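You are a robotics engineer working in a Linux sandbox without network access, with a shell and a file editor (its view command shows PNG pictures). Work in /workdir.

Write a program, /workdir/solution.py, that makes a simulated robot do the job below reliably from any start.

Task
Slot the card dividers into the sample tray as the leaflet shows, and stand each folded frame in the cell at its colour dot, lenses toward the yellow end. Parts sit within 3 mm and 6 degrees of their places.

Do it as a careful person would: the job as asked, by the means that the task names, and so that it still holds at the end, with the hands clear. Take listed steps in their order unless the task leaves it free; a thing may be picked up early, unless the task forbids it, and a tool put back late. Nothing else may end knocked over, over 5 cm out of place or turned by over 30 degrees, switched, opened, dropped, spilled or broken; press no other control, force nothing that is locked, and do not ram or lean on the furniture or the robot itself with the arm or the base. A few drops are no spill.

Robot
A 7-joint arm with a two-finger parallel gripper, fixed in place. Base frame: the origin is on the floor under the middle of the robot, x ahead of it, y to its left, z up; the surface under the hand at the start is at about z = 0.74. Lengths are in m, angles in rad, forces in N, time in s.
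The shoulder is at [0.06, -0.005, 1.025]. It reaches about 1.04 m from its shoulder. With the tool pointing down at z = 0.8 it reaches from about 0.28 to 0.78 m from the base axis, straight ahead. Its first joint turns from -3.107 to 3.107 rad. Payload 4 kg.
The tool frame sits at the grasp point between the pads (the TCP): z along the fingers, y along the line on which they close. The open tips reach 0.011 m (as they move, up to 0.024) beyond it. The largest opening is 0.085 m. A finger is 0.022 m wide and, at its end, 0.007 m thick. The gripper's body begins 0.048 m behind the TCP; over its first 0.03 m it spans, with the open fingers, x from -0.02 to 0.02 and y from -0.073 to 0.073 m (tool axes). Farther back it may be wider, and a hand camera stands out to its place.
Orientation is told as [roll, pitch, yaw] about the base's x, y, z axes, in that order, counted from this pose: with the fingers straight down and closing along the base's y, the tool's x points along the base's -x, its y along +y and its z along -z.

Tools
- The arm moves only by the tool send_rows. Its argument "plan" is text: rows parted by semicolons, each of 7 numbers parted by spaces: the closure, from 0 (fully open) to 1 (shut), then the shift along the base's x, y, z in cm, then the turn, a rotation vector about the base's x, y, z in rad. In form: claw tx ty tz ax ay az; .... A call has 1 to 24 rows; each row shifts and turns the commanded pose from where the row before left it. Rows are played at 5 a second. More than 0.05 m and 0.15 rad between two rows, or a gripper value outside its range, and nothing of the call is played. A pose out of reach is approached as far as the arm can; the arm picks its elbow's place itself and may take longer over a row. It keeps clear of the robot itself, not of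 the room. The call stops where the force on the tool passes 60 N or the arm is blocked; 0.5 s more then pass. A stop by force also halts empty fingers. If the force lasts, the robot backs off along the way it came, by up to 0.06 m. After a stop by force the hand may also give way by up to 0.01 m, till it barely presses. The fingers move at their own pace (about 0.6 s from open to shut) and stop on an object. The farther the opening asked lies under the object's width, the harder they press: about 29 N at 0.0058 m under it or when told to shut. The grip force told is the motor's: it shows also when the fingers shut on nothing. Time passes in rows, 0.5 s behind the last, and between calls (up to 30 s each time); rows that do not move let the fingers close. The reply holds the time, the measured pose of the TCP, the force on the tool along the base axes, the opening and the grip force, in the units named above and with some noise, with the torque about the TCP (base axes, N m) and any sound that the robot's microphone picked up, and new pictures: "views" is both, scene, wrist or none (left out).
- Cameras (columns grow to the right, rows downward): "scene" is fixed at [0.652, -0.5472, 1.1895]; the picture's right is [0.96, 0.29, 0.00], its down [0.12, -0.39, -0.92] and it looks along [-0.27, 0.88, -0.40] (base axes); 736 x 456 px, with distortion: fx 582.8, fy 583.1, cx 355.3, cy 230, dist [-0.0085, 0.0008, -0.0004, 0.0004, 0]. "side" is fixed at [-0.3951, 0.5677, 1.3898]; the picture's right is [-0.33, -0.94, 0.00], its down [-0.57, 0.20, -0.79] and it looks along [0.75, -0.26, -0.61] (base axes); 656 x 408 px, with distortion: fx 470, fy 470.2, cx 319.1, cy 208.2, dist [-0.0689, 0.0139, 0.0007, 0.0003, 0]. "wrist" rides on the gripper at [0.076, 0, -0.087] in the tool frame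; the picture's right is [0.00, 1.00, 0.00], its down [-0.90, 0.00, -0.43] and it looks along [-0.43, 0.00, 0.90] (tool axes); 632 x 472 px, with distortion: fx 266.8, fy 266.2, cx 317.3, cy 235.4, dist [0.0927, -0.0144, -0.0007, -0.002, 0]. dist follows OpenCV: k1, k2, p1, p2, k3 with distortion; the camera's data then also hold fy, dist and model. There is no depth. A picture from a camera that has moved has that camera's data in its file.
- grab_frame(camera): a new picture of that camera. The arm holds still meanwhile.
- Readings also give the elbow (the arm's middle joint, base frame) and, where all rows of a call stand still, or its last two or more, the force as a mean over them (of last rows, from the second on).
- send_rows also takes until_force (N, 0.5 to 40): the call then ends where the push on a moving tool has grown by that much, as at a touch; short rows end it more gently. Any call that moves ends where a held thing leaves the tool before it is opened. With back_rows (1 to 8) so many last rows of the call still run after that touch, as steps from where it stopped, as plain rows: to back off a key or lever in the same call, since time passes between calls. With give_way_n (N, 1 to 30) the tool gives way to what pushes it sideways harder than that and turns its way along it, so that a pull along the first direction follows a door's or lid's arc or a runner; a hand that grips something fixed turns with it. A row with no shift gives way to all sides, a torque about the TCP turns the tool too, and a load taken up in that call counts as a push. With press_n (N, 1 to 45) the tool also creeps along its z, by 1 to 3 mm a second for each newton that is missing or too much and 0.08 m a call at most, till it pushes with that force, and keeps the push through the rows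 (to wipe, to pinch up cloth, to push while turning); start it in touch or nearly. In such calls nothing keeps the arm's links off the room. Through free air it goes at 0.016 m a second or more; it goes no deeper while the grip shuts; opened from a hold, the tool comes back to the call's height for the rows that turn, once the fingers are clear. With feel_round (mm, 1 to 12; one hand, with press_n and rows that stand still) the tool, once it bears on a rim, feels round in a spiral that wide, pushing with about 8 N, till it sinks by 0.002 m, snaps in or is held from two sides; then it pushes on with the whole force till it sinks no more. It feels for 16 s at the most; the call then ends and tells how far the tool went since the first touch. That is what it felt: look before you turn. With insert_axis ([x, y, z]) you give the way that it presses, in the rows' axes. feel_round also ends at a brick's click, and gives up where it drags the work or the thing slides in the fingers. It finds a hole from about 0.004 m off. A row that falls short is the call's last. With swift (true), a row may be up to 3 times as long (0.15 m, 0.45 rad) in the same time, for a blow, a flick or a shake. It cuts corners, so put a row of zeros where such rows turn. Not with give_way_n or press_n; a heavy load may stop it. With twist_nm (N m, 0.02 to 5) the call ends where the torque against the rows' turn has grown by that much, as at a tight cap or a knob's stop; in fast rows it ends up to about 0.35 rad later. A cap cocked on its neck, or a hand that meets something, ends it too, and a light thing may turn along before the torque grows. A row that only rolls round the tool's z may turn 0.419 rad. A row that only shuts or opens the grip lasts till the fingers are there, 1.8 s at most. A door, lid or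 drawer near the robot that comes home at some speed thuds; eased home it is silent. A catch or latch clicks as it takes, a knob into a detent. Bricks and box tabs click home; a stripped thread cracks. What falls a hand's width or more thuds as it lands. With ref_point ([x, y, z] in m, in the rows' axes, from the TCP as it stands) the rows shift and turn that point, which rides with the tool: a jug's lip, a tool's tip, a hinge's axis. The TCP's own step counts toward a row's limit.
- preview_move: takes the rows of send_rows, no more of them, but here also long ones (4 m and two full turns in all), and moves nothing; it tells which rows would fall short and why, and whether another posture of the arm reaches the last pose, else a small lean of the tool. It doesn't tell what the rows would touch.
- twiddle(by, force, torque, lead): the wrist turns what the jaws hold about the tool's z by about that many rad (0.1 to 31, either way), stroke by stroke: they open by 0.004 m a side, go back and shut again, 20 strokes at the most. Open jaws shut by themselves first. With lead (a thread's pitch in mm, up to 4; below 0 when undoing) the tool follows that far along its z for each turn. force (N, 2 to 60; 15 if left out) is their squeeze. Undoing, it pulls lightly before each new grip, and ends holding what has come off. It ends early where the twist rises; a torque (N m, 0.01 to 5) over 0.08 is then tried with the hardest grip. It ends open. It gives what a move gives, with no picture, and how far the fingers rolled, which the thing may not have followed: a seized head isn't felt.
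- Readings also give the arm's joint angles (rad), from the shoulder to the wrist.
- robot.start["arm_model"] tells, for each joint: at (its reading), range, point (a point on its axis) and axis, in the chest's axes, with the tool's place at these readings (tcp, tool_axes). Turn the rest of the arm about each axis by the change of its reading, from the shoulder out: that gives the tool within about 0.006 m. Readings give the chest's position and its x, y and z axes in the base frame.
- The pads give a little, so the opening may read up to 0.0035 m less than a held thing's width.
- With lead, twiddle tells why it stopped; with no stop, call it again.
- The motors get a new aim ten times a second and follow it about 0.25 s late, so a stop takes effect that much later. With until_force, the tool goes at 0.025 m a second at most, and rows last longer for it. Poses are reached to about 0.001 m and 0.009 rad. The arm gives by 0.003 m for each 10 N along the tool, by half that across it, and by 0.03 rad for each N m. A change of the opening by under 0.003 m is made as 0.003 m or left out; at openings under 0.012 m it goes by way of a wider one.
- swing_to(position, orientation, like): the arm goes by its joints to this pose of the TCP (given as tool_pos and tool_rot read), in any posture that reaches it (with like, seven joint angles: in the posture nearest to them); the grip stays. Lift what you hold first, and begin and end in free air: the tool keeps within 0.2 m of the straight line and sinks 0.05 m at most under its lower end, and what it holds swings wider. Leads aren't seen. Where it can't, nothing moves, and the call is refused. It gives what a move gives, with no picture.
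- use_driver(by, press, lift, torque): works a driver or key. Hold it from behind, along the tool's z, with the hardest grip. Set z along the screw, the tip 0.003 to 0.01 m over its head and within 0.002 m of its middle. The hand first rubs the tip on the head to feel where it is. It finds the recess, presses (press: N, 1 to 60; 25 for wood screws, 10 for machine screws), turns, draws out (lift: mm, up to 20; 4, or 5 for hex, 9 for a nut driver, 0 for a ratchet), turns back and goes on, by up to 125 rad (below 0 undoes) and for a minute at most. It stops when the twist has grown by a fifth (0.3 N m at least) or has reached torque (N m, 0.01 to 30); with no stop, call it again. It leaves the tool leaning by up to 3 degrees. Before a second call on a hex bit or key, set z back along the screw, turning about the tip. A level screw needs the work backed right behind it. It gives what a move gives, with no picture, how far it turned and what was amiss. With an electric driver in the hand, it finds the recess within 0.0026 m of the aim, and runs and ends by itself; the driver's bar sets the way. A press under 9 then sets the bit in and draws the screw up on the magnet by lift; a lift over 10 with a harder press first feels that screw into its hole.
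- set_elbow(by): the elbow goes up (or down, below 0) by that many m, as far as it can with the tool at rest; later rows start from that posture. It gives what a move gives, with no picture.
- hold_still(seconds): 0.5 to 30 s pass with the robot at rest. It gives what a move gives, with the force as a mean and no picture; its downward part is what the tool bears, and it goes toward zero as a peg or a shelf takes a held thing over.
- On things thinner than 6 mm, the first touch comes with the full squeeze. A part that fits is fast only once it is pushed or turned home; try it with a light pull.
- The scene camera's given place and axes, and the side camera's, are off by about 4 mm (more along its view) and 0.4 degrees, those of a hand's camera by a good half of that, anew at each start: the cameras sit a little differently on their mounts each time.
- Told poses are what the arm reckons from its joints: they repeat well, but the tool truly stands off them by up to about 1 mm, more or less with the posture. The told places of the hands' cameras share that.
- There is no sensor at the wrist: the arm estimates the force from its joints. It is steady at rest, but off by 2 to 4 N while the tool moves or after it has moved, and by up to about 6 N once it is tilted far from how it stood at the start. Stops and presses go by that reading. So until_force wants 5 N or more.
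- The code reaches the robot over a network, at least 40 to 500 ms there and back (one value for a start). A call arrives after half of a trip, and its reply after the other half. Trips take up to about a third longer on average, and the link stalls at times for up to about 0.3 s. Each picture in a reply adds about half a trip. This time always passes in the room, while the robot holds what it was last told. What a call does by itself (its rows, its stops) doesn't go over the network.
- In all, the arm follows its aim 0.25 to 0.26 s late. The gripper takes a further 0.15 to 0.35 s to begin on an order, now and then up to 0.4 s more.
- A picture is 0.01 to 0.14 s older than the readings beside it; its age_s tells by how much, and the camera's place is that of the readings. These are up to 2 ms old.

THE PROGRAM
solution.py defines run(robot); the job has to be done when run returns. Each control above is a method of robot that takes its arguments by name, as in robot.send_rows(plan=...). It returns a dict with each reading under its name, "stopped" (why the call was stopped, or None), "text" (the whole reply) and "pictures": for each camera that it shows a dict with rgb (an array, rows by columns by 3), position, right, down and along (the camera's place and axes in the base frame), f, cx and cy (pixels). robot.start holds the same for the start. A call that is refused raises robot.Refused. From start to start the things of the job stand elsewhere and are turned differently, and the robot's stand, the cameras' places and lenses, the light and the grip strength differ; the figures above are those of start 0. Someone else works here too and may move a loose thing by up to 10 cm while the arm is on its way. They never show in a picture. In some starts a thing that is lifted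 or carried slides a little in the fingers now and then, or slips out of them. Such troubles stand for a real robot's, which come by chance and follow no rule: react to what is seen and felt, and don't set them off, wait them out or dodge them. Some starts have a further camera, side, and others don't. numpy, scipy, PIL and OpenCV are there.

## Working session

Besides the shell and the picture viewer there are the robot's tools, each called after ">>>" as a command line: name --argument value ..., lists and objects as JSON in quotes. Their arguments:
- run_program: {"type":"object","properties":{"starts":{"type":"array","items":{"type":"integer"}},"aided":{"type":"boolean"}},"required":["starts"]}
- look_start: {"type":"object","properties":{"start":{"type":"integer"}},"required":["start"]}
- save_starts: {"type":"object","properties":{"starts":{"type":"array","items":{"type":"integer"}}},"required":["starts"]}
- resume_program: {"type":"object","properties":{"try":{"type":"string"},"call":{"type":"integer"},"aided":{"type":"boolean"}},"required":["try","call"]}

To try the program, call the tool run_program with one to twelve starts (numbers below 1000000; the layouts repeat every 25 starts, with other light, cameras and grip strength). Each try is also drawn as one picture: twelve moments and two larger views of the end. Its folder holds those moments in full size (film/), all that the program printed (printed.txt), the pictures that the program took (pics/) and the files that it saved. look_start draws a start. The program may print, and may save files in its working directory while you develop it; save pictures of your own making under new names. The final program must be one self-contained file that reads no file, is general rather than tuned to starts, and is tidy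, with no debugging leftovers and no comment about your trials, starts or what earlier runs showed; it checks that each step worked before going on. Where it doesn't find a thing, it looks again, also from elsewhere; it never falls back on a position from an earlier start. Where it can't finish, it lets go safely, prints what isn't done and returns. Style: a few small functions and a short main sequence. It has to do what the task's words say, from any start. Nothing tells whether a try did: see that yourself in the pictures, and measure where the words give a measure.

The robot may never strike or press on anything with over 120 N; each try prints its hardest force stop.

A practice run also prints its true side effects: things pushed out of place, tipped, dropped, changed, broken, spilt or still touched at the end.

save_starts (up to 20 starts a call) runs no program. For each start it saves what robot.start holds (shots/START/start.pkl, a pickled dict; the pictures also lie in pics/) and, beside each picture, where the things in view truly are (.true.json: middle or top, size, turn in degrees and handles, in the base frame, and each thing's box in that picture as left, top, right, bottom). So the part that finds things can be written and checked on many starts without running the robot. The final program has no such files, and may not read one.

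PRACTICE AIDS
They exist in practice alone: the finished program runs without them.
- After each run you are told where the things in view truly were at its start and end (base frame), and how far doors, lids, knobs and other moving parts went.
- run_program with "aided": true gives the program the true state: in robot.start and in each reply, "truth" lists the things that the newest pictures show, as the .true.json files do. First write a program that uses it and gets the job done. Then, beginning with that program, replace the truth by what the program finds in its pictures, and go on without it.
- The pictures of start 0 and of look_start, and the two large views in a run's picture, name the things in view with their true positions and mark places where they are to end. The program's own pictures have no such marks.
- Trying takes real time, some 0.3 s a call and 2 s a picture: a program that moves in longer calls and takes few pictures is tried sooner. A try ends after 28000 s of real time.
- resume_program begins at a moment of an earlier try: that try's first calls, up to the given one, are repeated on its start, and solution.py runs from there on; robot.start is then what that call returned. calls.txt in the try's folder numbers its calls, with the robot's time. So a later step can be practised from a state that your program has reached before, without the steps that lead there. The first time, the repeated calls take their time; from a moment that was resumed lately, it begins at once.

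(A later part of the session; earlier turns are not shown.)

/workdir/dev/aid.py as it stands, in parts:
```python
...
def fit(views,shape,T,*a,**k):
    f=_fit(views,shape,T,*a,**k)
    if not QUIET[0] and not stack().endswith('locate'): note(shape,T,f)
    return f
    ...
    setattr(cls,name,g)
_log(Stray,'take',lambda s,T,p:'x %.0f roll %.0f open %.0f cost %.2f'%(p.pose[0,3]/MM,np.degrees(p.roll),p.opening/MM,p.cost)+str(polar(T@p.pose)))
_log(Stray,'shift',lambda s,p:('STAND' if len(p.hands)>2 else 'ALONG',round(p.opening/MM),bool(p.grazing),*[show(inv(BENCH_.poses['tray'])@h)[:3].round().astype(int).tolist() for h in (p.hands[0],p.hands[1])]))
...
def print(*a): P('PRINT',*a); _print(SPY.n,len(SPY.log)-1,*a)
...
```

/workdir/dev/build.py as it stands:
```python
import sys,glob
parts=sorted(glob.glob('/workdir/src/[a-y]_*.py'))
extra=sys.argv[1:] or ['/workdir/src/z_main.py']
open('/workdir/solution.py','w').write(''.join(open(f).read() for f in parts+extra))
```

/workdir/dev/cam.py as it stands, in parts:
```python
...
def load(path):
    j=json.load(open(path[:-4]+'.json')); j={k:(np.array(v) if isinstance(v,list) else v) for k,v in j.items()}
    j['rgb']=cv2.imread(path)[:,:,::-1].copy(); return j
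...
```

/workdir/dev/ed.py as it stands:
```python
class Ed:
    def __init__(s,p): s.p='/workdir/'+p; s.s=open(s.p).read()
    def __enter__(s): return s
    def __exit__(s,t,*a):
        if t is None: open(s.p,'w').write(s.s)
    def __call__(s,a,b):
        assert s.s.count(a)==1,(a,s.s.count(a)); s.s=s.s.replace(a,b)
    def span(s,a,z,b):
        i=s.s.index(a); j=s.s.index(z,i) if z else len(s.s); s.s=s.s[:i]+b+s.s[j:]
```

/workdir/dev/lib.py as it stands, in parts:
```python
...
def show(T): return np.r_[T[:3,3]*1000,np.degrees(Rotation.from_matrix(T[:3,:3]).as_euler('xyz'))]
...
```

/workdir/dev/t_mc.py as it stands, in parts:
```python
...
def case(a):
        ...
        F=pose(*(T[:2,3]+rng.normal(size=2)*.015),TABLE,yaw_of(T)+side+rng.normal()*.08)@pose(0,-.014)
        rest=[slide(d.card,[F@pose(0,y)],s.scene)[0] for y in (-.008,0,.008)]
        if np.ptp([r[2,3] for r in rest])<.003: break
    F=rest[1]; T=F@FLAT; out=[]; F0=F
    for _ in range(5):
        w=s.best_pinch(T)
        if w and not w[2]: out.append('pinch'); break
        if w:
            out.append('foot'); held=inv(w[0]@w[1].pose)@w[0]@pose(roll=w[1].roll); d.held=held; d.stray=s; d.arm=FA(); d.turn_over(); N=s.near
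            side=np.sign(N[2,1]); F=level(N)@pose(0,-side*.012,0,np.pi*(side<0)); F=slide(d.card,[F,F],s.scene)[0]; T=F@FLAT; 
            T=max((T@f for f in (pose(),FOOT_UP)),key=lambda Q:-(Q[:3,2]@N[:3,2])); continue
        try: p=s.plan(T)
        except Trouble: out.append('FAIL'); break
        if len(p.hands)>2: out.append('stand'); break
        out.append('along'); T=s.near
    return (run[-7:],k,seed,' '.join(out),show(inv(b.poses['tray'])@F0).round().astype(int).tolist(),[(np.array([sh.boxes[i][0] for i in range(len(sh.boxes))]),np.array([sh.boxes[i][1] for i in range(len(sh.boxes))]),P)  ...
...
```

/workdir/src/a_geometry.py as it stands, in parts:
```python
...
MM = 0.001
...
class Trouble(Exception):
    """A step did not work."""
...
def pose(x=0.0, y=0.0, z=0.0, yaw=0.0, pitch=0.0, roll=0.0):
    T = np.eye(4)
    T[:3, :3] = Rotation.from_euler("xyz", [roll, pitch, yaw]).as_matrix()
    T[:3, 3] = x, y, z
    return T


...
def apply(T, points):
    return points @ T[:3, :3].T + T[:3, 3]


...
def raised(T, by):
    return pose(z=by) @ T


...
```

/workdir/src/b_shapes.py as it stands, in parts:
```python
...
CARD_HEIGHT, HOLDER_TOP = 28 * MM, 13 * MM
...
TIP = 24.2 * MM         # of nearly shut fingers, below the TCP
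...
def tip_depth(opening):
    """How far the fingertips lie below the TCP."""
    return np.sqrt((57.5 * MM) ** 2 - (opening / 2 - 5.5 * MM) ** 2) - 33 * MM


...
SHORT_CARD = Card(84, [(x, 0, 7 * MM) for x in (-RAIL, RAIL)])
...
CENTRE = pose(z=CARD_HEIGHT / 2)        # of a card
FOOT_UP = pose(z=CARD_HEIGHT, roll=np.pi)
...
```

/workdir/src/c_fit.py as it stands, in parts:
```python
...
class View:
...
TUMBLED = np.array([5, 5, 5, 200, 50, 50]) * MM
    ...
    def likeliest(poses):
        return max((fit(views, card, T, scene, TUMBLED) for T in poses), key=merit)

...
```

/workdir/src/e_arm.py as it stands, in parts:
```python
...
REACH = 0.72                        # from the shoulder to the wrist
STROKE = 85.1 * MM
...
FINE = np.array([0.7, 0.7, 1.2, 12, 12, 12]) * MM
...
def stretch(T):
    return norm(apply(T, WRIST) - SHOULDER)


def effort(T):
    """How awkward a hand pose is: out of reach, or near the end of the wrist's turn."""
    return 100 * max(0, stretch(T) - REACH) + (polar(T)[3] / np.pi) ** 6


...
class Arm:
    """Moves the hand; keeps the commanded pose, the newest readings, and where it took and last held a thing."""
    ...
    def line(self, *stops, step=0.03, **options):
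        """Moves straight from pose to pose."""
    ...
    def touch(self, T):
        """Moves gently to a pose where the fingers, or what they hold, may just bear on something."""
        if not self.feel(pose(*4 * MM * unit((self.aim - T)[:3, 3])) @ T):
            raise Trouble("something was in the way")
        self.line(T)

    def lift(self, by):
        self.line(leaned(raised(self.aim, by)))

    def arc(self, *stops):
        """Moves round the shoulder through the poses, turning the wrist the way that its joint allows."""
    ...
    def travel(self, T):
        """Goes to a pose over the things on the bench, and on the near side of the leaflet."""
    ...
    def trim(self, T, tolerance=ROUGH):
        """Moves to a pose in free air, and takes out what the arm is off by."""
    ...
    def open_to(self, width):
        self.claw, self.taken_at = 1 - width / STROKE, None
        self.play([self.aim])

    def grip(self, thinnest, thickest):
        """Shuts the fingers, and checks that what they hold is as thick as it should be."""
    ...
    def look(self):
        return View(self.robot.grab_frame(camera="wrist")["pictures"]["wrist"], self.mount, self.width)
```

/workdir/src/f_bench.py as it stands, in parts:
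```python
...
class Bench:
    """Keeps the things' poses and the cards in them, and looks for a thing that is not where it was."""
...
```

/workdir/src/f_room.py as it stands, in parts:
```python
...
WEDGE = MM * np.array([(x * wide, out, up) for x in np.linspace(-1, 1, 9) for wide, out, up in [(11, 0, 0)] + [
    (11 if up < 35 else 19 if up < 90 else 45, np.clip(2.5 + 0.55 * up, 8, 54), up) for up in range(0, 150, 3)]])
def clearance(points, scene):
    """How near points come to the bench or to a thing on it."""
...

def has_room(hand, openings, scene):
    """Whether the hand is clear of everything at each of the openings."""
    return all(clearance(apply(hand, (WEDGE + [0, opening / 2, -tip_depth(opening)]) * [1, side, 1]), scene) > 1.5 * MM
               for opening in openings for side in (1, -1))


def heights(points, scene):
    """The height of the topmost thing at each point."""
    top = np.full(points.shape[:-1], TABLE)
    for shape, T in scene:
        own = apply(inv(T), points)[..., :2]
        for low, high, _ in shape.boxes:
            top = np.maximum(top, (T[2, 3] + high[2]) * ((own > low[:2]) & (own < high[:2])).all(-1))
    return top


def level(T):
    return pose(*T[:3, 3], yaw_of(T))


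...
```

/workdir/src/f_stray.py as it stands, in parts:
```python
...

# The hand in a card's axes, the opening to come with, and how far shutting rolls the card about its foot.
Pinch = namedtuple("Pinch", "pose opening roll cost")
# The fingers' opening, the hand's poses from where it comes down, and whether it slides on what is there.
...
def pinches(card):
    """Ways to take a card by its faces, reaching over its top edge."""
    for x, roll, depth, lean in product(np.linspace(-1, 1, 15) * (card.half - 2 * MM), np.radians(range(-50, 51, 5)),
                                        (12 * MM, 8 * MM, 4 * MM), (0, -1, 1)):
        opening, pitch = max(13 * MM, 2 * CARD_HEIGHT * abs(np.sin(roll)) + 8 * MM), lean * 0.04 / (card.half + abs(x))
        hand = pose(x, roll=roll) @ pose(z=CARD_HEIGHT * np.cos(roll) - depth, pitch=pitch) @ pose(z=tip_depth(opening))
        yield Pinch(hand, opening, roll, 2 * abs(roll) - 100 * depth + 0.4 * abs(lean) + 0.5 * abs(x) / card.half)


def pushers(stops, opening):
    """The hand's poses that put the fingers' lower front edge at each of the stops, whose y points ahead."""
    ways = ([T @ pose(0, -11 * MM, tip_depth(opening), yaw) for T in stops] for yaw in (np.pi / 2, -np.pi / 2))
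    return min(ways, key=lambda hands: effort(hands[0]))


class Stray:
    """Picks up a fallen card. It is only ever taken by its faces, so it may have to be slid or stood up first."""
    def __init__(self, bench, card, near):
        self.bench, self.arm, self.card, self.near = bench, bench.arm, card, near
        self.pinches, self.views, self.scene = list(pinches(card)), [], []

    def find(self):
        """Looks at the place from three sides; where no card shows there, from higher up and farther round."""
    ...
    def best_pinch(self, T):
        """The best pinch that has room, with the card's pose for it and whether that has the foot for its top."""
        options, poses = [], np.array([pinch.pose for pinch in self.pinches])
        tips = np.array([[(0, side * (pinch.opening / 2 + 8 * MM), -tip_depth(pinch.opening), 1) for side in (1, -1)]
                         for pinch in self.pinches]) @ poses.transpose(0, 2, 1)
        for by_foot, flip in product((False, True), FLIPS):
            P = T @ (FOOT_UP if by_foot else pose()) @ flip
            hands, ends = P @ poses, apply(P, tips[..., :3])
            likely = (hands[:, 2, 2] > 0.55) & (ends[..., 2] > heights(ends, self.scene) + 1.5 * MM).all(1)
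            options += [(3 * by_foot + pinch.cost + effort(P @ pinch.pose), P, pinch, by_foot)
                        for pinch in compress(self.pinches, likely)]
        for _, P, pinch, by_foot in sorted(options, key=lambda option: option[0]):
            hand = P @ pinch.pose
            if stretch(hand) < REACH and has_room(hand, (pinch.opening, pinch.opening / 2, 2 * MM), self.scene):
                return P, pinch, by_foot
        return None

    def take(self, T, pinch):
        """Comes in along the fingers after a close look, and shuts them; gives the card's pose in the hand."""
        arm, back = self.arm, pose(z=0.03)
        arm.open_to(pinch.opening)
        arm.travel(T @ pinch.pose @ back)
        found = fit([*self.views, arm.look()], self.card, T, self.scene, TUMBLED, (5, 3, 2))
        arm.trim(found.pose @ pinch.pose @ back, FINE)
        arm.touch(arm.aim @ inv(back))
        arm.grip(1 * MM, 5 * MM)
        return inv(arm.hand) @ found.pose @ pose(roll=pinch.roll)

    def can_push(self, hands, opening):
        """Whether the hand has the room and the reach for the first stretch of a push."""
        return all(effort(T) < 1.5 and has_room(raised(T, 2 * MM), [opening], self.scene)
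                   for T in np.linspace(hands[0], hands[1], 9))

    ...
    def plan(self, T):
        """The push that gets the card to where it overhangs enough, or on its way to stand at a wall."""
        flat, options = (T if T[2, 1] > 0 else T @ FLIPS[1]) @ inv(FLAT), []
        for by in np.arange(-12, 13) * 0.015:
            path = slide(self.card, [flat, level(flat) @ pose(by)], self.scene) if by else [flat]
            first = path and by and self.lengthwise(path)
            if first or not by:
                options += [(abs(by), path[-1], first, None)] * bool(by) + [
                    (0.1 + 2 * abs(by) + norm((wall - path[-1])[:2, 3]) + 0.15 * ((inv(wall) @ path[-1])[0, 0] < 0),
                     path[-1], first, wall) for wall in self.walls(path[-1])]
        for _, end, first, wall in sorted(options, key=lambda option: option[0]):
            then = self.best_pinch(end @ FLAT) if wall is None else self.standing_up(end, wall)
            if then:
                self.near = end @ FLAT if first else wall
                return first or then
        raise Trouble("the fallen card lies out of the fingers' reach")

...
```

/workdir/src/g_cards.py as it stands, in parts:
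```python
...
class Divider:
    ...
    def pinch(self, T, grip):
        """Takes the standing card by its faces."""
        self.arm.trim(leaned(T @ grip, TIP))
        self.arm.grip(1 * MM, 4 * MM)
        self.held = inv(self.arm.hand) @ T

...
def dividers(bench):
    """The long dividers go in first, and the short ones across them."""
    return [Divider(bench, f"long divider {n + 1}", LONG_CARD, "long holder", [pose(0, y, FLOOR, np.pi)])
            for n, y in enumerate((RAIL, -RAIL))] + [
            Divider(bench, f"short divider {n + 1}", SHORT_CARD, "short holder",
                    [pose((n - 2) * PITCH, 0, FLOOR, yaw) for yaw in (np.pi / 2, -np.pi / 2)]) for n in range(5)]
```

```bash
cd /workdir/dev; cat > /tmp/e1.py <<'EOF'
from ed import Ed
with Ed('src/f_stray.py') as r:
    r('''# The hand in a card's axes, the opening to come with, and how far shutting rolls the card about its foot.
Pinch = namedtuple("Pinch", "pose opening roll cost")''','''# The hand in a card's axes as it comes, its way from there, the opening, and how far that rolls the card on its foot.
Pinch = namedtuple("Pinch", "pose way opening roll cost")''')
    r.span('''    """Ways to take a card by its faces''','def pushers','''    """Ways to take a card by its faces: one finger reaches under its top edge and lifts that on an arc."""
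    for x, roll, depth, lean in product(np.linspace(-1, 1, 15) * (card.half - 2 * MM), np.radians(range(-50, 51, 5)),
                                        (12 * MM, 8 * MM, 5 * MM), (0, -1, 1)):
        opening, pitch = max(13 * MM, depth * abs(np.tan(roll)) + 10 * MM), lean * 0.04 / (card.half + abs(x))
        edge = CARD_HEIGHT * np.array([(np.sin(angle), np.cos(angle)) for angle in np.linspace(roll, 0, 4)])
        edge[:, 0] -= np.clip(edge[:, 0], 4 * MM - opening / 2, opening / 2 - 4 * MM)
        way = [pose(x, roll=roll) @ pose(0, y, z - depth, pitch=pitch) @ pose(z=tip_depth(opening)) for y, z in edge]
        yield Pinch(way[0], way, opening, roll, 2 * abs(roll) - 100 * depth + 0.4 * abs(lean) + 0.5 * abs(x) / card.half)


''')
    r('''self.pinches, self.views, self.scene = list(pinches(card)), [], []''','''self.pinches, self.views, self.scene, self.missed = list(pinches(card)), [], [], []''')
    r('''            options += [(3 * by_foot''','''            for missed in self.missed:
                likely &= (norm((hands - missed)[:, :3, 3], axis=1) > 0.025) | (hands[:, :3, 2] @ missed[:3, 2] < 0.9)
            options += [(3 * by_foot''')
    r('''            if stretch(hand) < REACH and has_room(hand, (pinch.opening, pinch.opening / 2, 2 * MM), self.scene):''',
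      '''            if stretch(hand) < REACH and all(has_room(P @ way, pinch.opening, self.scene) for way in pinch.way):''')
    r('''        arm.open_to(pinch.opening)
        arm.travel(T @ pinch.pose @ back)
''','''        self.missed.append(T @ pinch.pose)
        arm.open_to(pinch.opening)
        arm.travel(T @ pinch.pose @ back)
''')
    r('''        arm.grip(1 * MM, 5 * MM)
''','''        arm.line(*[arm.aim @ inv(pinch.pose) @ hand for hand in pinch.way], step=3 * MM)
        arm.grip(1 * MM, 5 * MM)
        self.missed.clear()
''')
    r('''has_room(raised(T, 2 * MM), [opening], self.scene)''','''has_room(raised(T, 2 * MM), opening, self.scene)''')
    r('''        raise Trouble("the fallen card lies out''','''        self.missed.clear()
        raise Trouble("the fallen card lies out''')
with Ed('src/f_room.py') as r:
    r.span('def has_room','def heights','''def has_room(hand, opening, scene):
    """Whether the hand is clear of everything."""
    finger = WEDGE + [0, opening / 2, -tip_depth(opening)]
    return all(clearance(apply(hand, finger * [1, side, 1]), scene) > 1.5 * MM for side in (1, -1))


''')
with Ed('src/e_arm.py') as r:
    r('''    return 100 * max(0, stretch(T) - REACH) + (polar''','''    return 100 * max(0, stretch(T) - REACH, 0.28 - stretch(T)) + (polar''')
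    r('''out of reach, or near the end''','''too far or too near, or near the end''')
EOF
PYTHONPATH=. python3 /tmp/e1.py && sed -i 's/held=inv(w\[0\]@w\[1\].pose)/held=inv(w[0]@w[1].way[-1])/' t_mc.py && time python3 t_mc.py 0 && python3 t_mc.py 1; python3 -c "
from lib import *
import time;t=time.time();P=list(pinches(SHORT_CARD));print(len(P),time.time()-t)
p=[q for q in P if abs(q.roll-np.radians(45))<.01][0]; print(p.opening,[show(w) for w in p.way])"
```

```text
Counter({'pinch': 40, 'foot pinch': 7, 'FAIL': 5, 'along foot pinch': 2, 'stand': 1, 'along pinch': 1})
Counter({'pinch': 80, 'along pinch': 25, 'along foot pinch': 14, 'foot pinch': 9, 'FAIL': 8, 'along stand': 3, 'stand': 1})
('start13', 2, 3002, 'FAIL', [-431, 57, 14, 0, 0, -105])
('_start6', 1, 8001, 'FAIL', [-10, -135, 1, 0, 0, 1])
('_start8', 2, 10002, 'FAIL', [-187, 17, 1, 0, 0, -94])
('start16', 1, 13001, 'FAIL', [66, -147, 14, 0, 0, -176])
('start16', 5, 13005, 'FAIL', [-191, -9, 14, 0, 9, 123])
('start21', 1, 15001, 'FAIL', [-18, -53, 14, 0, 3, 8])
('start24', 6, 20006, 'FAIL', [-376, -59, 14, 0, 0, -69])
('start25', 3, 21003, 'FAIL', [-196, 21, 1, 0, 0, -90])
('start32', 4, 23004, 'FAIL', [-195, -18, 1, 0, 0, 97])
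('_start2', 0, 25000, 'FAIL', [-10, -58, 14, 0, 3, 1])
('_start2', 1, 25001, 'FAIL', [-26, -49, 14, 0, 3, 0])
('_start2', 2, 25002, 'FAIL', [-191, -36, 1, 0, 0, 91])
('_start4', 4, 27004, 'FAIL', [-155, 15, 21, 0, 0, 103])
Counter({'pinch': 31, 'foot pinch': 17, 'stand': 3, 'along pinch': 3, 'along foot pinch': 2})
Counter({'pinch': 97, 'along pinch': 20, 'along foot pinch': 13, 'foot pinch': 7, 'along stand': 1, 'stand': 1, 'FAIL': 1})
('_start2', 4, 25011, 'FAIL', [-307, -36, 14, 0, 0, -91])
2835 0.4166548252105713
0.022 [array([-82. , -13.6,  31.7,  45. ,   0. ,   0. ]), array([-82.  , -20.85,  30.75,  45.  ,   0.  ,   0.  ]), array([-82.  , -27.6 ,  27.95,  45.  ,   0.  ,   0.  ]), array([-82.  , -28.45,  28.45,  45.  ,   0.  ,   0.  ])]
real	1m52.402s
user	3m36.574s
sys	0m2.876s
```

```bash
cd /workdir; sed -i "s/'x %.0f roll %.0f open %.0f cost %.2f'%(p.pose\[0,3\]\/MM,np.degrees(p.roll),p.opening\/MM,p.cost)/'x %.0f roll %.0f d %.0f'%(p.pose[0,3]\/MM,np.degrees(p.roll),28+24.3-(inv(pose(roll=p.roll))@p.way[-1])[2,3]\/MM)/" dev/aid.py; grep -n "'take'" dev/aid.py; python3 dev/build.py src/z_main.py dev/aid.py dev/x_cdrop.py
```

```text
71:_log(Stray,'take',lambda s,T,p:'x %.0f roll %.0f d %.0f'%(p.pose[0,3]/MM,np.degrees(p.roll),28+24.3-(inv(pose(roll=p.roll))@p.way[-1])[2,3]/MM)+str(polar(T@p.pose)))
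```

>>> run_program --starts '[5,8,19]' --aided true

```text
start 5: the program ran to its end; ended at 225 s after 96 calls; force stops 0; side effects: none; picture: runs/032_start5/film.png
truly, at the start (base frame, m): sample tray middle [0.377, 0.348, 0.75], turned -43.0 degrees; long card divider middle [0.283, 0.193, 0.758], turned -42.0 degrees; long card divider middle [0.309, 0.221, 0.758], turned -42.0 degrees; short card divider middle [0.167, 0.656, 0.758], turned 12.0 degrees; short card divider middle [0.175, 0.62, 0.758], turned 12.0 degrees; short card divider middle [0.183, 0.585, 0.758], turned 12.0 degrees; short card divider middle [0.19, 0.55, 0.758], turned 12.0 degrees; short card divider middle [0.198, 0.515, 0.758], turned 12.0 degrees; sample frame middle [0.713, 0.354, 0.761], turned 44.0 degrees; sample frame middle [0.469, 0.089, 0.761], turned -130.0 degrees; sample frame middle [0.765, 0.052, 0.761], turned -126.0 degrees; sample frame middle [0.65, 0.138, 0.761], turned 120.0 degrees; sample frame middle [0.563, 0.218, 0.761], turned 47.0 degrees; sample frame middle [0.527, 0.036, 0.761], turned -121.0 degrees; left temple middle [0.542, 0.03, 0.766], turned to 8.0 degrees (shut 8.0, open 90.0); right temple middle [0.53, 0.03, 0.766], turned to 0.0 degrees (shut 0.0, open 90.0)
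truly, at the end (base frame, m): sample tray middle [0.377, 0.348, 0.75], turned -43.0 degrees; long card divider middle [0.385, 0.384, 0.754], turned -42.0 degrees; long card divider middle [0.309, 0.22, 0.758], turned -42.0 degrees; short card divider middle [0.167, 0.656, 0.758], turned 12.0 degrees; short card divider middle [0.175, 0.62, 0.758], turned 12.0 degrees; short card divider middle [0.183, 0.585, 0.758], turned 12.0 degrees; short card divider middle [0.19, 0.55, 0.758], turned 12.0 degrees; short card divider middle [0.198, 0.515, 0.758], turned 12.0 degrees; sample frame middle [0.713, 0.354, 0.761], turned 44.0 degrees; sample frame middle [0.469, 0.089, 0.761], turned -130.0 degrees; sample frame middle [0.765, 0.052, 0.761], turned -126.0 degrees; sample frame middle [0.65, 0.138, 0.761], turned 120.0 degrees; sample frame middle [0.563, 0.218, 0.761], turned 47.0 degrees; sample frame middle [0.527, 0.036, 0.761], turned -121.0 degrees; left temple middle [0.55, 0.226, 0.766], turned to 8.0 degrees (shut 8.0, open 90.0); right temple middle [0.562, 0.225, 0.766], turned to 0.0 degrees (shut 0.0, open 90.0)
truly, parts that move: left temple turns from 8 (shut) to 90 (open) degrees: 8 at the start, 8 to 8 on the way, 8 at the end; right temple turns from 0 (shut) to 90 (open) degrees: 0 at the start, 0 to 0 on the way, 0 at the end
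39 14 TROUBLE lift it slipped out of the fingers
48 18 FOUND 0.95 558 [  33 -184   19   -1    0 -179]  [-0.91 -0.41 -0.97] yaw 0.3 tilt 2/0
48 18 TAKE x 0 roll 0 d 12[ 0.71  0.29  0.79 -1.45  0.01 -0.03]
75 20 TROUBLE insert DROP long divider 1
84 24 FOUND 0.82 627 [ -22   24   14   91   -3 -178]  [-0.22 -0.1   0.69] yaw 0.4 tilt 91/90
84 24 TAKE x -104 roll -45 d 8[1.08 0.49 0.78 1.34 0.06 0.76]
93 25 TROUBLE recover/take/grip the fingers missed it
96 26 UNDONE long divider 1 the fingers missed it
TILTED long card divider [0.385, 0.384, 0.754] -42.0 90 [0.744, 0.764]
again ['long divider 1', 'long divider 1'] dots True pics 27 calls 96 time 224.2

start 8: the program ran to its end; ended at 363 s after 148 calls; force stops 0; side effects: none; picture: runs/032_start8/film.png
truly, at the start (base frame, m): sample tray middle [0.534, 0.312, 0.75], turned -44.0 degrees; long card divider middle [0.38, 0.175, 0.758], turned -41.0 degrees; long card divider middle [0.404, 0.204, 0.758], turned -41.0 degrees; short card divider middle [0.287, 0.585, 0.758], turned 38.0 degrees; short card divider middle [0.309, 0.557, 0.758], turned 38.0 degrees; short card divider middle [0.331, 0.528, 0.758], turned 38.0 degrees; short card divider middle [0.353, 0.5, 0.758], turned 38.0 degrees; short card divider middle [0.375, 0.472, 0.758], turned 38.0 degrees; sample frame middle [0.83, 0.153, 0.761], turned -145.0 degrees; sample frame middle [0.589, 0.085, 0.761], turned 48.0 degrees; sample frame middle [0.88, 0.06, 0.761], turned -12.0 degrees; sample frame middle [0.778, -0.12, 0.761], turned 38.0 degrees; sample frame middle [0.713, 0.18, 0.761], turned -111.0 degrees; sample frame middle [0.705, -0.001, 0.761], turned -179.0 degrees; steel test ball middle [0.269,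 0.37, 0.752], turned -51.0 degrees; odds tin middle [0.269, 0.37, 0.749], turned -51.0 degrees
truly, at the end (base frame, m): sample tray middle [0.534, 0.312, 0.75], turned -44.0 degrees; long card divider middle [0.593, 0.368, 0.758], turned -44.0 degrees; long card divider middle [0.325, 0.256, 0.754], turned -41.0 degrees; short card divider middle [0.287, 0.585, 0.758], turned 38.0 degrees; short card divider middle [0.309, 0.557, 0.758], turned 38.0 degrees; short card divider middle [0.331, 0.528, 0.758], turned 38.0 degrees; short card divider middle [0.353, 0.5, 0.758], turned 38.0 degrees; short card divider middle [0.375, 0.472, 0.758], turned 38.0 degrees; sample frame middle [0.83, 0.153, 0.761], turned -145.0 degrees; sample frame middle [0.589, 0.085, 0.761], turned 48.0 degrees; sample frame middle [0.88, 0.06, 0.761], turned -12.0 degrees; sample frame middle [0.778, -0.12, 0.761], turned 38.0 degrees; sample frame middle [0.713, 0.18, 0.761], turned -111.0 degrees; sample frame middle [0.705, -0.001, 0.761], turned -179.0 degrees; long divider holder middle [0.372, 0.207, 0.746], turned -41.0 degrees; left temple middle [0.576, 0.092, 0.766], turned to 8.0 degrees (shut 8.0, open 90.0)
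truly, parts that move: left temple turns from 8 (shut) to 90 (open) degrees: 8 at the start, 8 to 8 on the way, 8 at the end; right temple turns from 0 (shut) to 90 (open) degrees: 0 at the start, 0 to 0 on the way, 0 at the end
38 14 TROUBLE insert DROP long divider 1
47 18 FOUND 0.98 529 [ -19 -212   19   -2    0 -177]  [ 0.03  0.49 -0.83] yaw -0.1 tilt 2/0
47 18 TAKE x 0 roll 0 d 12[ 0.5   0.36  0.79 -1.21 -0.   -0.04]
76 23 HOME long divider 1 True
85 25 TROUBLE insert DROP long divider 2
94 29 FOUND 0.83 782 [ -22 -186   15  -91    0 -177]  [-0.18  0.58  0.12] yaw 0.0 tilt 91/90
94 29 SHIFT ('ALONG', 12, True, [141, -177, 37], [106, -179, 37])
107 32 FOUND 0.82 787 [ -53 -189   15   91    0    3]  [ 0.43 -0.6  -0.55] yaw -0.2 tilt 91/90
107 32 SHIFT ('ALONG', 12, True, [110, -179, 37], [76, -181, 37])
120 35 FOUND 0.85 794 [ -83 -190   14   91    0    3]  [ 0.49 -0.5  -0.8 ] yaw -0.0 tilt 91/90
120 35 TAKE x -145 roll -50 d 5[ 1.09  0.35  0.77  1.34 -0.    0.71]
122 35 TROUBLE recover/take/travel the arm did not get there
131 39 FOUND 0.85 817 [ -84 -190   15   91    0    3]  [ 0.73 -0.75 -0.74] yaw -0.0 tilt 91/90
131 39 SHIFT ('ALONG', 12, True, [79, -181, 37], [44, -183, 37])
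143 42 FOUND 0.85 781 [-115 -193   15   90    0    3]  [ 0.46 -0.54 -0.11] yaw 0.2 tilt 90/90
143 42 TAKE x -148 roll -50 d 5[ 1.18  0.36  0.77  1.15 -0.11  0.7 ]
145 42 TROUBLE recover/take/travel the arm did not get there
148 43 UNDONE long divider 2 the arm did not get there
TILTED long card divider [0.325, 0.256, 0.754] -41.0 90 [0.753, 0.755]
again ['long divider 1', 'long divider 2', 'long divider 2'] dots True pics 44 calls 148 time 362.9

start 19: the program ran to its end; ended at 346 s after 160 calls; force stops 0; side effects: none; picture: runs/032_start19/film.png
truly, at the start (base frame, m): sample tray middle [0.587, 0.464, 0.75], turned -54.0 degrees; long card divider middle [0.433, 0.307, 0.758], turned -38.0 degrees; long card divider middle [0.457, 0.337, 0.758], turned -38.0 degrees; short card divider middle [0.255, 0.672, 0.758], turned 43.0 degrees; short card divider middle [0.28, 0.646, 0.758], turned 43.0 degrees; short card divider middle [0.304, 0.62, 0.758], turned 43.0 degrees; short card divider middle [0.329, 0.593, 0.758], turned 43.0 degrees; short card divider middle [0.354, 0.567, 0.758], turned 43.0 degrees; sample frame middle [0.744, 0.315, 0.761], turned -122.0 degrees; sample frame middle [0.629, 0.189, 0.761], turned 46.0 degrees; sample frame middle [0.892, 0.14, 0.761], turned -24.0 degrees; sample frame middle [0.746, -0.006, 0.761], turned -35.0 degrees; sample frame middle [0.779, 0.247, 0.761], turned 36.0 degrees; sample frame middle [0.68, 0.128, 0.761], turned 67.0 degrees; left temple middle [0.616, 0.197, 0.766], turned to 8.0 degrees (shut 8.0, open 90.0); long divider holder middle [0.445, 0.322, 0.746], turned -38.0 degrees
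truly, at the end (base frame, m): sample tray middle [0.587, 0.464, 0.75], turned -54.0 degrees; long card divider middle [0.654, 0.509, 0.758], turned -54.0 degrees; long card divider middle [0.553, 0.46, 0.754], turned -54.0 degrees; short card divider middle [0.255, 0.672, 0.758], turned 43.0 degrees; short card divider middle [0.28, 0.646, 0.758], turned 43.0 degrees; short card divider middle [0.304, 0.62, 0.758], turned 43.0 degrees; short card divider middle [0.329, 0.593, 0.758], turned 43.0 degrees; short card divider middle [0.354, 0.567, 0.758], turned 43.0 degrees; sample frame middle [0.744, 0.315, 0.761], turned -122.0 degrees; sample frame middle [0.629, 0.189, 0.761], turned 46.0 degrees; sample frame middle [0.892, 0.14, 0.761], turned -24.0 degrees; sample frame middle [0.746, -0.006, 0.761], turned -35.0 degrees; sample frame middle [0.779, 0.247, 0.761], turned 36.0 degrees; sample frame middle [0.68, 0.128, 0.761], turned 67.0 degrees; long divider holder middle [0.445, 0.321, 0.746], turned -38.0 degrees; left temple middle [0.616, 0.197, 0.766], turned to 8.0 degrees (shut 8.0, open 90.0)
truly, parts that move: left temple turns from 8 (shut) to 90 (open) degrees: 8 at the start, 8 to 8 on the way, 8 at the end; right temple turns from 0 (shut) to 90 (open) degrees: 0 at the start, 0 to 0 on the way, 0 at the end
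40 14 TROUBLE insert DROP long divider 1
49 18 FOUND 0.96 690 [  25 -218   29    0    0 -168]  [ 0.37  0.15 -1.6 ] yaw -0.4 tilt 0/0
49 18 TAKE x 0 roll 0 d 12[ 0.7   0.49  0.8  -1.43 -0.01 -0.  ]
96 26 FOUND 0.94 272 [   1   87   10  100   -8 -176]  [  3.18  12.88 -16.34] yaw -3.8 tilt 99/4
96 26 TAKE x -83 roll -25 d 12[0.81 0.78 0.77 1.46 0.14 0.97]
104 27 TROUBLE recover/take/touch something was in the way
108 28 HOME long divider 1 True
120 30 TROUBLE insert DROP long divider 2
129 34 FOUND 0.73 559 [ -19  -38   15   89   -4 -179]  [ 0.38 -1.    0.55] yaw 0.1 tilt 89/90
129 34 TAKE x -104 roll -50 d 8[0.91 0.67 0.78 1.31 0.06 0.72]
138 35 TROUBLE recover/take/grip the fingers missed it
147 39 FOUND 0.70 516 [ -20  -37   15   91   -3 -179]  [-0.55 -0.74 -0.11] yaw -0.5 tilt 91/90
147 39 TAKE x -41 roll -50 d 5[0.82 0.66 0.78 1.39 0.06 0.67]
157 40 TROUBLE recover/take/grip the fingers missed it
160 41 UNDONE long divider 2 the fingers missed it
TILTED long card divider [0.553, 0.46, 0.754] -54.0 90 [0.744, 0.764]
again ['long divider 1', 'long divider 1', 'long divider 2', 'long divider 2'] dots True pics 42 calls 160 time 345.4
```

```bash
cd /workdir; cat dev/x_res.py; grep -E "^(9[0-9]|10[0-4]) " runs/032_start19/log.txt | grep -v -E "tray|hold " | cut -c1-200; grep -E "^(7[6-9]|8[0-9]) " runs/032_start19/log.txt | cut -c1-200; grep -E "SHORT" runs/032_start8/log.txt | cut -c1-500; sed -n 118,130p runs/032_start19/calls.txt | cut -c1-100
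```

```text
# resumes with a fallen card (practice only)
RUN, K, NEAR = '025_start1', 2, (-183, -54, -86)
def _run(robot):
    L = pickle.load(open(f'/workdir/runs/{RUN}/log.pkl', 'rb'))
    arm = Arm(robot); bench = Bench(arm); arm.mount = L['mount']; bench.poses = dict(L['poses']); arm.claw = 1 - arm.width / STROKE
    D = dividers(bench)
    for d in D[:K]: bench.cards[d.holder].pop(0); bench.cards['tray'].append((d.card, d.seats[0]))
    d = D[K]; bench.cards[d.holder].pop(0)
    d.stray = Stray(bench, d.card, bench.poses['tray'] @ pose(NEAR[0] * MM, NEAR[1] * MM, 0, np.radians(NEAR[2])))
    print(attempt(arm, d.move), attempt(arm, d.is_home))
_shift = Stray.shift
def shift(s, push):
    arm = s.arm; line = arm.line
    def split(*stops, **k):
        if len(stops) < 3: return line(*stops, **k)
        for T in stops:
            line(T, **k); arm.look(); t = min((t for t in SPY.now if 'card' in t['name']), key=lambda t: norm(t['centre'] - T[:3, 3]))
            tr = inv(s.bench.poses['tray']); ty = [q for q in SPY.now if q['name'] == 'sample tray']
            print('  hand', show(tr @ arm.hand)[:3], 'F', np.array(arm.readings['contact_force']) @ tr[:3, :3].T, 'card', apply(tr, np.array(t['centre'])) / MM, t['tilt'], 'tray', ty and show(tr @ tpose(ty[0]))[:2])
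    arm.line = split
    try: _shift(s, push)
    finally: del arm.line
Stray.shift = shift
90 23 is_home/is_home lcard 0.48 1.00 172 d [-0.99  2.69  1.78  2.01 -1.06  0.15] true [ 1.74 -0.55  6.22] yaw -0.2 tilt 2/4
90 23 is_home/is_home lcard 0.91 1.00 326 d [-0.38  2.01  1.26  2.2  -1.15  0.14] true [ 1.76 -0.08 -0.82] yaw -0.2 tilt 5/4
90 23 is_home/is_home lcard 0.58 0.20 210 d [-0.23  2.15 -1.49  2.53 -4.39  0.36] true [ 1.08 -0.01  1.97] yaw -0.4 tilt 3/4
90 23 is_home/is_home lcard 0.90 1.00 326 d [-0.35  2.   -6.23  2.21 -4.    0.16] true [ 1.65 -0.06 -0.84] yaw -0.2 tilt 5/4
90 23 HOME long divider 1 False
90 23 MOVE long divider 1
96 26 recover/find lcard 0.94 1.00 272 d [-1.17 -2.5  11.6  99.57 -7.85  3.39] true [  3.18  12.88 -16.34] yaw -3.8 tilt 99/4
96 26 PRINT FOUND 0.94 272 [   1   87   10  100   -8 -176]  [  3.18  12.88 -16.34] yaw -3.8 tilt 99/4
96 26 PRINT TAKE x -83 roll -25 d 12[0.81 0.78 0.77 1.46 0.14 0.97]
99 27 recover/take lcard 0.66 0.64 335 d [-1.21 -2.22 -3.71  3.12 -4.22  4.12] true [ 1.63 17.04 19.14] yaw -0.3 tilt 83/4
104 27 recover/take/touch/feel z 36.9 F [3.8, 0.5, 0.0] w 16.3 stopped in row 4: the force on the tool changed by as much as was asked; the commanded pose now lies on the ro 
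104 27 PRINT TROUBLE recover/take/touch something was in the way
76 21 insert/insert/visit tray 0.97 0.90 408 d [-0.23 -0.15  0.7  -0.03 -0.05  0.  ] true 1.1 0.8 -0.7 yaw 0.0 tilt 0
76 21 insert/insert/visit tray 0.97 0.90 408 d [-0.23 -0.15  0.69 -0.04 -0.06  0.  ] true 1.1 0.8 -0.7 yaw 0.0 tilt 0
76 21 insert/insert/in_hand lcard 0.86 0.33 54 d [-0.   -0.13  0.    0.   -0.   -0.04] true [ 0.55 -0.43  0.43] yaw -0.2 tilt 4/4
78 22 insert/insert tray 0.82 1.00 81 d [-0.05 -0.69  0.58 -0.05 -0.02  0.04] true 1.2 1.5 -0.6 yaw 0.0 tilt 0
78 22 insert/insert tray 0.81 1.00 80 d [-0.04 -0.65  0.62 -0.05 -0.02  0.06] true 1.2 1.5 -0.6 yaw -0.0 tilt 0
78 22 insert/insert/in_hand lcard 0.88 1.00 7 d [ 0.   -0.22 -0.05  0.    0.03 -0.06] true [-1.13 -0.27  0.32] yaw 0.4 tilt 11/11
86 22 insert/insert/feel z 53.3 F [-1.8, 1.8, 3.3] w 2.6 stopped in row 6: the force on the tool changed by as much as was asked; the commanded pose now lies on the ro 
122 35 recover/take/travel SHORT time_s: 287.0 tool_pos: [0.2105, 0.2982, 0.8809] tool_rot: [0.414, 0.005, -0.721] contact_force: [2.8, 0.5, -0.3] torque: [-0.32, 0.49, 0.28] grip_width: 0.016 grasp_force: 0.0 joint angles: [1.593, 0.155, 0.407, 2.499, 0.607, 0.131, 0.627] elbow: [0.0641, 0.0679, 1.44] out of reach, approached as far as the arm can: row 12 (row [1.593, 0.155, 0.407, 2.499, 0.607, 0.131, 0.627]
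145 42 recover/take/travel SHORT time_s: 356.7 tool_pos: [0.1812, 0.3257, 0.8641] tool_rot: [0.642, -0.1, -0.812] contact_force: [1.3, -0.4, 2.2] torque: [0.02, 0.49, 0.11] grip_width: 0.016 grasp_force: 0.0 joint angles: [0.827, 1.007, -1.492, 2.531, 1.578, 1.656, -0.962] elbow: [0.3069, 0.252, 1.2551] out of reach, approached as far as the arm can: row 16 (ro [0.827, 1.007, -1.492, 2.531, 1.578, 1.656, -0.962]
118 250.1 s send_rows
119 251.1 s send_rows
120 254.4 s send_rows
121 255.5 s send_rows
122 259.7 s send_rows
123 260.0 s grab_frame
124 265.0 s send_rows
125 265.2 s grab_frame
126 269.6 s send_rows
127 269.8 s grab_frame
128 274.2 s send_rows
129 274.4 s grab_frame
130 282.3 s send_rows
```

```bash
cd /workdir; cat > dev/x_scoop.py <<'EOF'

# tries ways of scooping a lying card (practice only)
RUN, K, NEAR = '032_start19', 1, (-19, -38, 180)
def _run(robot):
    L = pickle.load(open(f'/workdir/runs/{RUN}/log.pkl', 'rb'))
    arm = Arm(robot); bench = Bench(arm); arm.mount = L['mount']; bench.poses = dict(L['poses']); arm.claw = 1 - arm.width / STROKE
    D = dividers(bench)
    for d in D[:K]: bench.cards[d.holder].pop(0); bench.cards['tray'].append((d.card, d.seats[0]))
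    d = D[K]; bench.cards[d.holder].pop(0)
    s = Stray(bench, d.card, bench.poses['tray'] @ pose(NEAR[0] * MM, NEAR[1] * MM, 0, np.radians(NEAR[2])))
    for retreat in (1, 0.5, 0):
        T = s.find(); T, p, _ = s.best_pinch(T); back = pose(z=0.03)
        arm.open_to(p.opening); arm.travel(T @ p.pose @ back)
        T = fit([*s.views, arm.look()], s.card, T, s.scene, TUMBLED, (5, 3, 2)).pose
        arm.trim(T @ p.pose @ back, FINE); arm.touch(arm.aim @ inv(back)); start = arm.aim
        F = inv(pose(roll=p.roll)); x = p.pose[0, 3]; depth = 28 * MM + tip_depth(p.opening) - (F @ p.way[-1])[2, 3]
        print('retreat', retreat, 'roll', np.degrees(p.roll), 'depth', depth / MM)
        def tell(tag):
            arm.look(); t = min((t for t in SPY.now if 'long card' in t['name']), key=lambda t: norm(t['centre'] - T[:3, 3]))
            print('  ', tag, 'hand', show(inv(T) @ arm.hand @ pose(z=-TIP))[:4], 'card', apply(inv(T), np.array(t['centre'])) / MM, t['tilt'], 'F', arm.readings['contact_force'], 'w', arm.width)
        tell('in')
        sg = np.sign(p.roll); y0 = (F @ p.pose)[1, 3]; z0 = (F @ p.pose)[2, 3]
        for a in np.linspace(p.roll, 0, 6):
            y = 28 * MM * np.sin(a); y -= np.clip(y, MM - p.opening / 2, p.opening / 2 - MM)
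            arm.line(start @ pose(0, y - y0, retreat * 28 * MM * (np.cos(a) - np.cos(p.roll))), step=3 * MM); tell('%.0f' % np.degrees(a))
        arm.open_to(0); tell('shut')
        arm.open_to(p.opening); arm.line(arm.aim @ back); arm.lift(0.05)
EOF
python3 dev/build.py src/z_main.py dev/aid.py dev/x_scoop.py
```

```text
(no output)
```

>>> resume_program --try "032_start19" --call 121 --aided true

```text
start 19: the program crashed; ended at 268 s after 6 calls; force stops 0; side effects: none; picture: runs/033_start19/film.png
truly, at the start (base frame, m): sample tray middle [0.587, 0.464, 0.75], turned -54.0 degrees; long card divider middle [0.433, 0.307, 0.758], turned -38.0 degrees; long card divider middle [0.457, 0.337, 0.758], turned -38.0 degrees; short card divider middle [0.255, 0.672, 0.758], turned 43.0 degrees; short card divider middle [0.28, 0.646, 0.758], turned 43.0 degrees; short card divider middle [0.304, 0.62, 0.758], turned 43.0 degrees; short card divider middle [0.329, 0.593, 0.758], turned 43.0 degrees; short card divider middle [0.354, 0.567, 0.758], turned 43.0 degrees; sample frame middle [0.744, 0.315, 0.761], turned -122.0 degrees; sample frame middle [0.629, 0.189, 0.761], turned 46.0 degrees; sample frame middle [0.892, 0.14, 0.761], turned -24.0 degrees; sample frame middle [0.746, -0.006, 0.761], turned -35.0 degrees; sample frame middle [0.779, 0.247, 0.761], turned 36.0 degrees; sample frame middle [0.68, 0.128, 0.761], turned 67.0 degrees; left temple middle [0.616, 0.197, 0.766], turned to 8.0 degrees (shut 8.0, open 90.0); long divider holder middle [0.445, 0.322, 0.746], turned -38.0 degrees
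truly, at the end (base frame, m): sample tray middle [0.587, 0.464, 0.75], turned -54.0 degrees; long card divider middle [0.654, 0.509, 0.758], turned -54.0 degrees; long card divider middle [0.552, 0.459, 0.754], turned -53.0 degrees; short card divider middle [0.255, 0.672, 0.758], turned 43.0 degrees; short card divider middle [0.28, 0.646, 0.758], turned 43.0 degrees; short card divider middle [0.304, 0.62, 0.758], turned 43.0 degrees; short card divider middle [0.329, 0.593, 0.758], turned 43.0 degrees; short card divider middle [0.354, 0.567, 0.758], turned 43.0 degrees; sample frame middle [0.744, 0.315, 0.761], turned -122.0 degrees; sample frame middle [0.629, 0.189, 0.761], turned 46.0 degrees; sample frame middle [0.892, 0.14, 0.761], turned -24.0 degrees; sample frame middle [0.746, -0.006, 0.761], turned -35.0 degrees; sample frame middle [0.779, 0.247, 0.761], turned 36.0 degrees; sample frame middle [0.68, 0.128, 0.761], turned 67.0 degrees; long divider holder middle [0.445, 0.321, 0.746], turned -38.0 degrees; left temple middle [0.616, 0.197, 0.766], turned to 8.0 degrees (shut 8.0, open 90.0)
truly, parts that move: left temple turns from 8 (shut) to 90 (open) degrees: 8 at the start, 8 to 8 on the way, 8 at the end; right temple turns from 0 (shut) to 90 (open) degrees: 0 at the start, 0 to 0 on the way, 0 at the end
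6 2 FOUND 0.83 667 [ -20  -39   14   85   -3 -179]  [-0.53 -0.11  0.68] yaw -0.0 tilt 85/90
TILTED long card divider [0.552, 0.459, 0.754] -53.0 90 [0.744, 0.764]
again [] dots False pics 3 calls 6 time 267.4
Traceback (most recent call last):
  File "solution.py", line 1575, in run
    try: _run(SPY)
         ~~~~^^^^^
  File "solution.py", line 1593, in _run
    T = s.find(); T, p, _ = s.best_pinch(T); back = pose(z=0.03)
                  ^^^^^^^
TypeError: cannot unpack non-iterable NoneType object
```

```bash
cd /workdir/dev; cat > /tmp/e1.py <<'EOF'
from ed import Ed
with Ed('src/c_fit.py') as r:
    r('''def fit_loose_card(''','''def flattened(T):
    """The pose of a card; where that is about lying on its face, with its end edges level."""
    return T @ CENTRE @ pose(roll=np.arctan(T[2, 2] / T[2, 1])) @ inv(CENTRE) if abs(T[2, 2]) < 0.13 else T


def fit_loose_card(''')
    r('''    found = likeliest(guess @ inv(CENTRE) for guess in guesses)''','''    found = likeliest(guess @ inv(CENTRE) for guess in (T, *guesses))''')
    r('''pose=max(found.pose, found.pose @ FOOT_UP, key=notched))''','''pose=flattened(max(found.pose, found.pose @ FOOT_UP, key=notched)))''')
with Ed('src/f_stray.py') as r:
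    r('''        found = fit([*self.views, arm.look()], self.card, T, self.scene, TUMBLED, (5, 3, 2))
        arm.trim(found.pose @ pinch.pose @ back, FINE)''','''        T = flattened(fit([*self.views, arm.look()], self.card, T, self.scene, TUMBLED, (5, 3, 2)).pose)
        arm.trim(T @ pinch.pose @ back, FINE)''')
    r('''inv(arm.hand) @ found.pose @ pose(roll''','''inv(arm.hand) @ T @ pose(roll''')
    r('''            if stretch(hand) < REACH and all(''','''            if NEAREST < stretch(hand) < REACH and all(''')
with Ed('src/e_arm.py') as r:
    r('''REACH = 0.72                        # from''','''NEAREST, REACH = 0.28, 0.72         # from''')
    r('0.28 - stretch(T)','NEAREST - stretch(T)')
with Ed('dev/x_scoop.py') as r:
    r("T = fit([*s.views, arm.look()], s.card, T, s.scene, TUMBLED, (5, 3, 2)).pose","T = flattened(fit([*s.views, arm.look()], s.card, T, s.scene, TUMBLED, (5, 3, 2)).pose)")
EOF
PYTHONPATH=. python3 /tmp/e1.py; cd ..; python3 dev/build.py src/z_main.py dev/aid.py dev/x_scoop.py
```

```text
(no output)
```

>>> resume_program --try "032_start19" --call 121 --aided true

```text
start 19: the program ran to its end; ended at 398 s after 94 calls; force stops 0; side effects: none; picture: runs/034_start19/film.png
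truly, at the start (base frame, m): sample tray middle [0.587, 0.464, 0.75], turned -54.0 degrees; long card divider middle [0.433, 0.307, 0.758], turned -38.0 degrees; long card divider middle [0.457, 0.337, 0.758], turned -38.0 degrees; short card divider middle [0.255, 0.672, 0.758], turned 43.0 degrees; short card divider middle [0.28, 0.646, 0.758], turned 43.0 degrees; short card divider middle [0.304, 0.62, 0.758], turned 43.0 degrees; short card divider middle [0.329, 0.593, 0.758], turned 43.0 degrees; short card divider middle [0.354, 0.567, 0.758], turned 43.0 degrees; sample frame middle [0.744, 0.315, 0.761], turned -122.0 degrees; sample frame middle [0.629, 0.189, 0.761], turned 46.0 degrees; sample frame middle [0.892, 0.14, 0.761], turned -24.0 degrees; sample frame middle [0.746, -0.006, 0.761], turned -35.0 degrees; sample frame middle [0.779, 0.247, 0.761], turned 36.0 degrees; sample frame middle [0.68, 0.128, 0.761], turned 67.0 degrees; left temple middle [0.616, 0.197, 0.766], turned to 8.0 degrees (shut 8.0, open 90.0); long divider holder middle [0.445, 0.322, 0.746], turned -38.0 degrees
truly, at the end (base frame, m): sample tray middle [0.587, 0.464, 0.75], turned -54.0 degrees; long card divider middle [0.654, 0.509, 0.758], turned -54.0 degrees; long card divider middle [0.562, 0.466, 0.754], turned -58.0 degrees; short card divider middle [0.255, 0.672, 0.758], turned 43.0 degrees; short card divider middle [0.28, 0.646, 0.758], turned 43.0 degrees; short card divider middle [0.304, 0.62, 0.758], turned 43.0 degrees; short card divider middle [0.329, 0.593, 0.758], turned 43.0 degrees; short card divider middle [0.354, 0.567, 0.758], turned 43.0 degrees; sample frame middle [0.744, 0.315, 0.761], turned -122.0 degrees; sample frame middle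 [0.629, 0.189, 0.761], turned 46.0 degrees; sample frame middle [0.892, 0.14, 0.761], turned -24.0 degrees; sample frame middle [0.746, -0.006, 0.761], turned -35.0 degrees; sample frame middle [0.779, 0.247, 0.761], turned 36.0 degrees; sample frame middle [0.68, 0.128, 0.761], turned 67.0 degrees; short divider holder middle [0.304, 0.62, 0.746], turned -47.0 degrees; long divider holder middle [0.445, 0.321, 0.746], turned -38.0 degrees
truly, parts that move: left temple turns from 8 (shut) to 90 (open) degrees: 8 at the start, 8 to 8 on the way, 8 at the end; right temple turns from 0 (shut) to 90 (open) degrees: 0 at the start, 0 to 0 on the way, 0 at the end
d [-104.15   14.94   15.98  -49.77] card [ 0.   0.2 12.8] 90 F [1.2, 0.2, -1.4] w 0.016
23 9    -10 hand [-103.8    17.47   14.48  -49.77] card [ 0.   0.2 12.8] 90 F [1.2, -0.7, -2.2] w 0.016
25 10    0 hand [-103.84   17.26   14.56  -49.77] card [ 0.   0.2 12.8] 90 F [1.2, -0.6, -2.4] w 0.016
27 11    shut hand [-103.84   17.26   14.56  -49.77] card [ 0.   0.2 12.8] 90 F [1.2, -0.8, -2.3] w 0.0
36 14 FOUND 0.82 668 [ -20  -38   14   90   -3 -179]  [-1.03  0.1   0.42] yaw -0.7 tilt 90/90
44 15 retreat 0.5 roll -50.0 depth 4.999999999999997
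45 16    in hand [-82.46  -1.28  22.01 -50.  ] card [-0.21  0.87 13.81] 90 F [2.3, -2.1, -0.7] w 0.016
47 17    -50 hand [-83.35   1.5   19.3  -49.89] card [-0.21  0.87 13.81] 90 F [1.0, -1.5, -2.3] w 0.016
49 18    -40 hand [-82.98   4.1   18.11 -50.  ] card [-0.41  0.85 12.41] 90 F [1.1, -1.7, -0.6] w 0.016
51 19    -30 hand [-83.08   8.33  15.19 -49.89] card [-0.62  0.84 11.01] 90 F [1.4, -0.2, -2.3] w 0.016
53 20    -20 hand [-82.8   11.82  13.23 -50.  ] card [-0.62  0.84 11.01] 90 F [1.2, -2.3, -2.4] w 0.016
55 21    -10 hand [-82.9   14.02  12.01 -50.  ] card [-0.62  0.84 11.01] 90 F [1.7, -1.5, -2.7] w 0.016
57 22    0 hand [-83.11  13.91  11.97 -50.  ] card [-0.62  0.84 11.01] 90 F [1.7, -1.5, -2.8] w 0.016
59 23    shut hand [-83.11  13.91  11.97 -50.  ] card [-0.62  0.84 11.01] 90 F [1.7, -1.5, -2.7] w 0.0
68 26 FOUND 0.76 599 [-20 -34  14  90  -4 179]  [-0.18 -0.44 -0.18] yaw -0.3 tilt 90/90
76 27 retreat 0 roll -50.0 depth 7.999999999999986
77 28    in hand [-103.06   -2.07   18.35  -49.91] card [-0.61  0.69 14.22] 90 F [1.7, -1.4, -1.5] w 0.0198
79 29    -50 hand [-103.95    0.28   16.47  -49.91] card [-0.61  0.69 14.22] 90 F [1.3, -2.8, -2.3] w 0.0198
81 30    -40 hand [-103.78    2.19   14.34  -49.91] card [-1.09  0.67 11.43] 90 F [-0.3, -1.3, -2.1] w 0.0198
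83 31    -30 hand [-103.8     4.6    10.88  -49.91] card [-1.56  0.64  8.64] 90 F [3.0, -1.7, -2.0] w 0.0198
85 32    -20 hand [-104.13    7.78    7.1   -49.91] card [-1.22  0.66  6.43] 90 F [0.4, -1.7, -1.0] w 0.0198
87 33    -10 hand [-103.2     7.84    6.65  -49.91] card [-1.22  0.66  6.43] 90 F [0.5, -2.0, -0.8] w 0.0198
89 34    0 hand [-103.34    7.93    6.68  -49.91] card [-1.22  0.66  6.43] 90 F [0.5, -2.0, -0.8] w 0.0198
91 35    shut hand [-103.4     7.92    6.76  -49.91] card [-0.65  0.69  5.61] 90 F [0.5, -2.0, -0.8] w 0.0
TILTED long card divider [0.562, 0.466, 0.754] -58.0 90 [0.744, 0.764]
again [] dots False pics 36 calls 94 time 397.6
```

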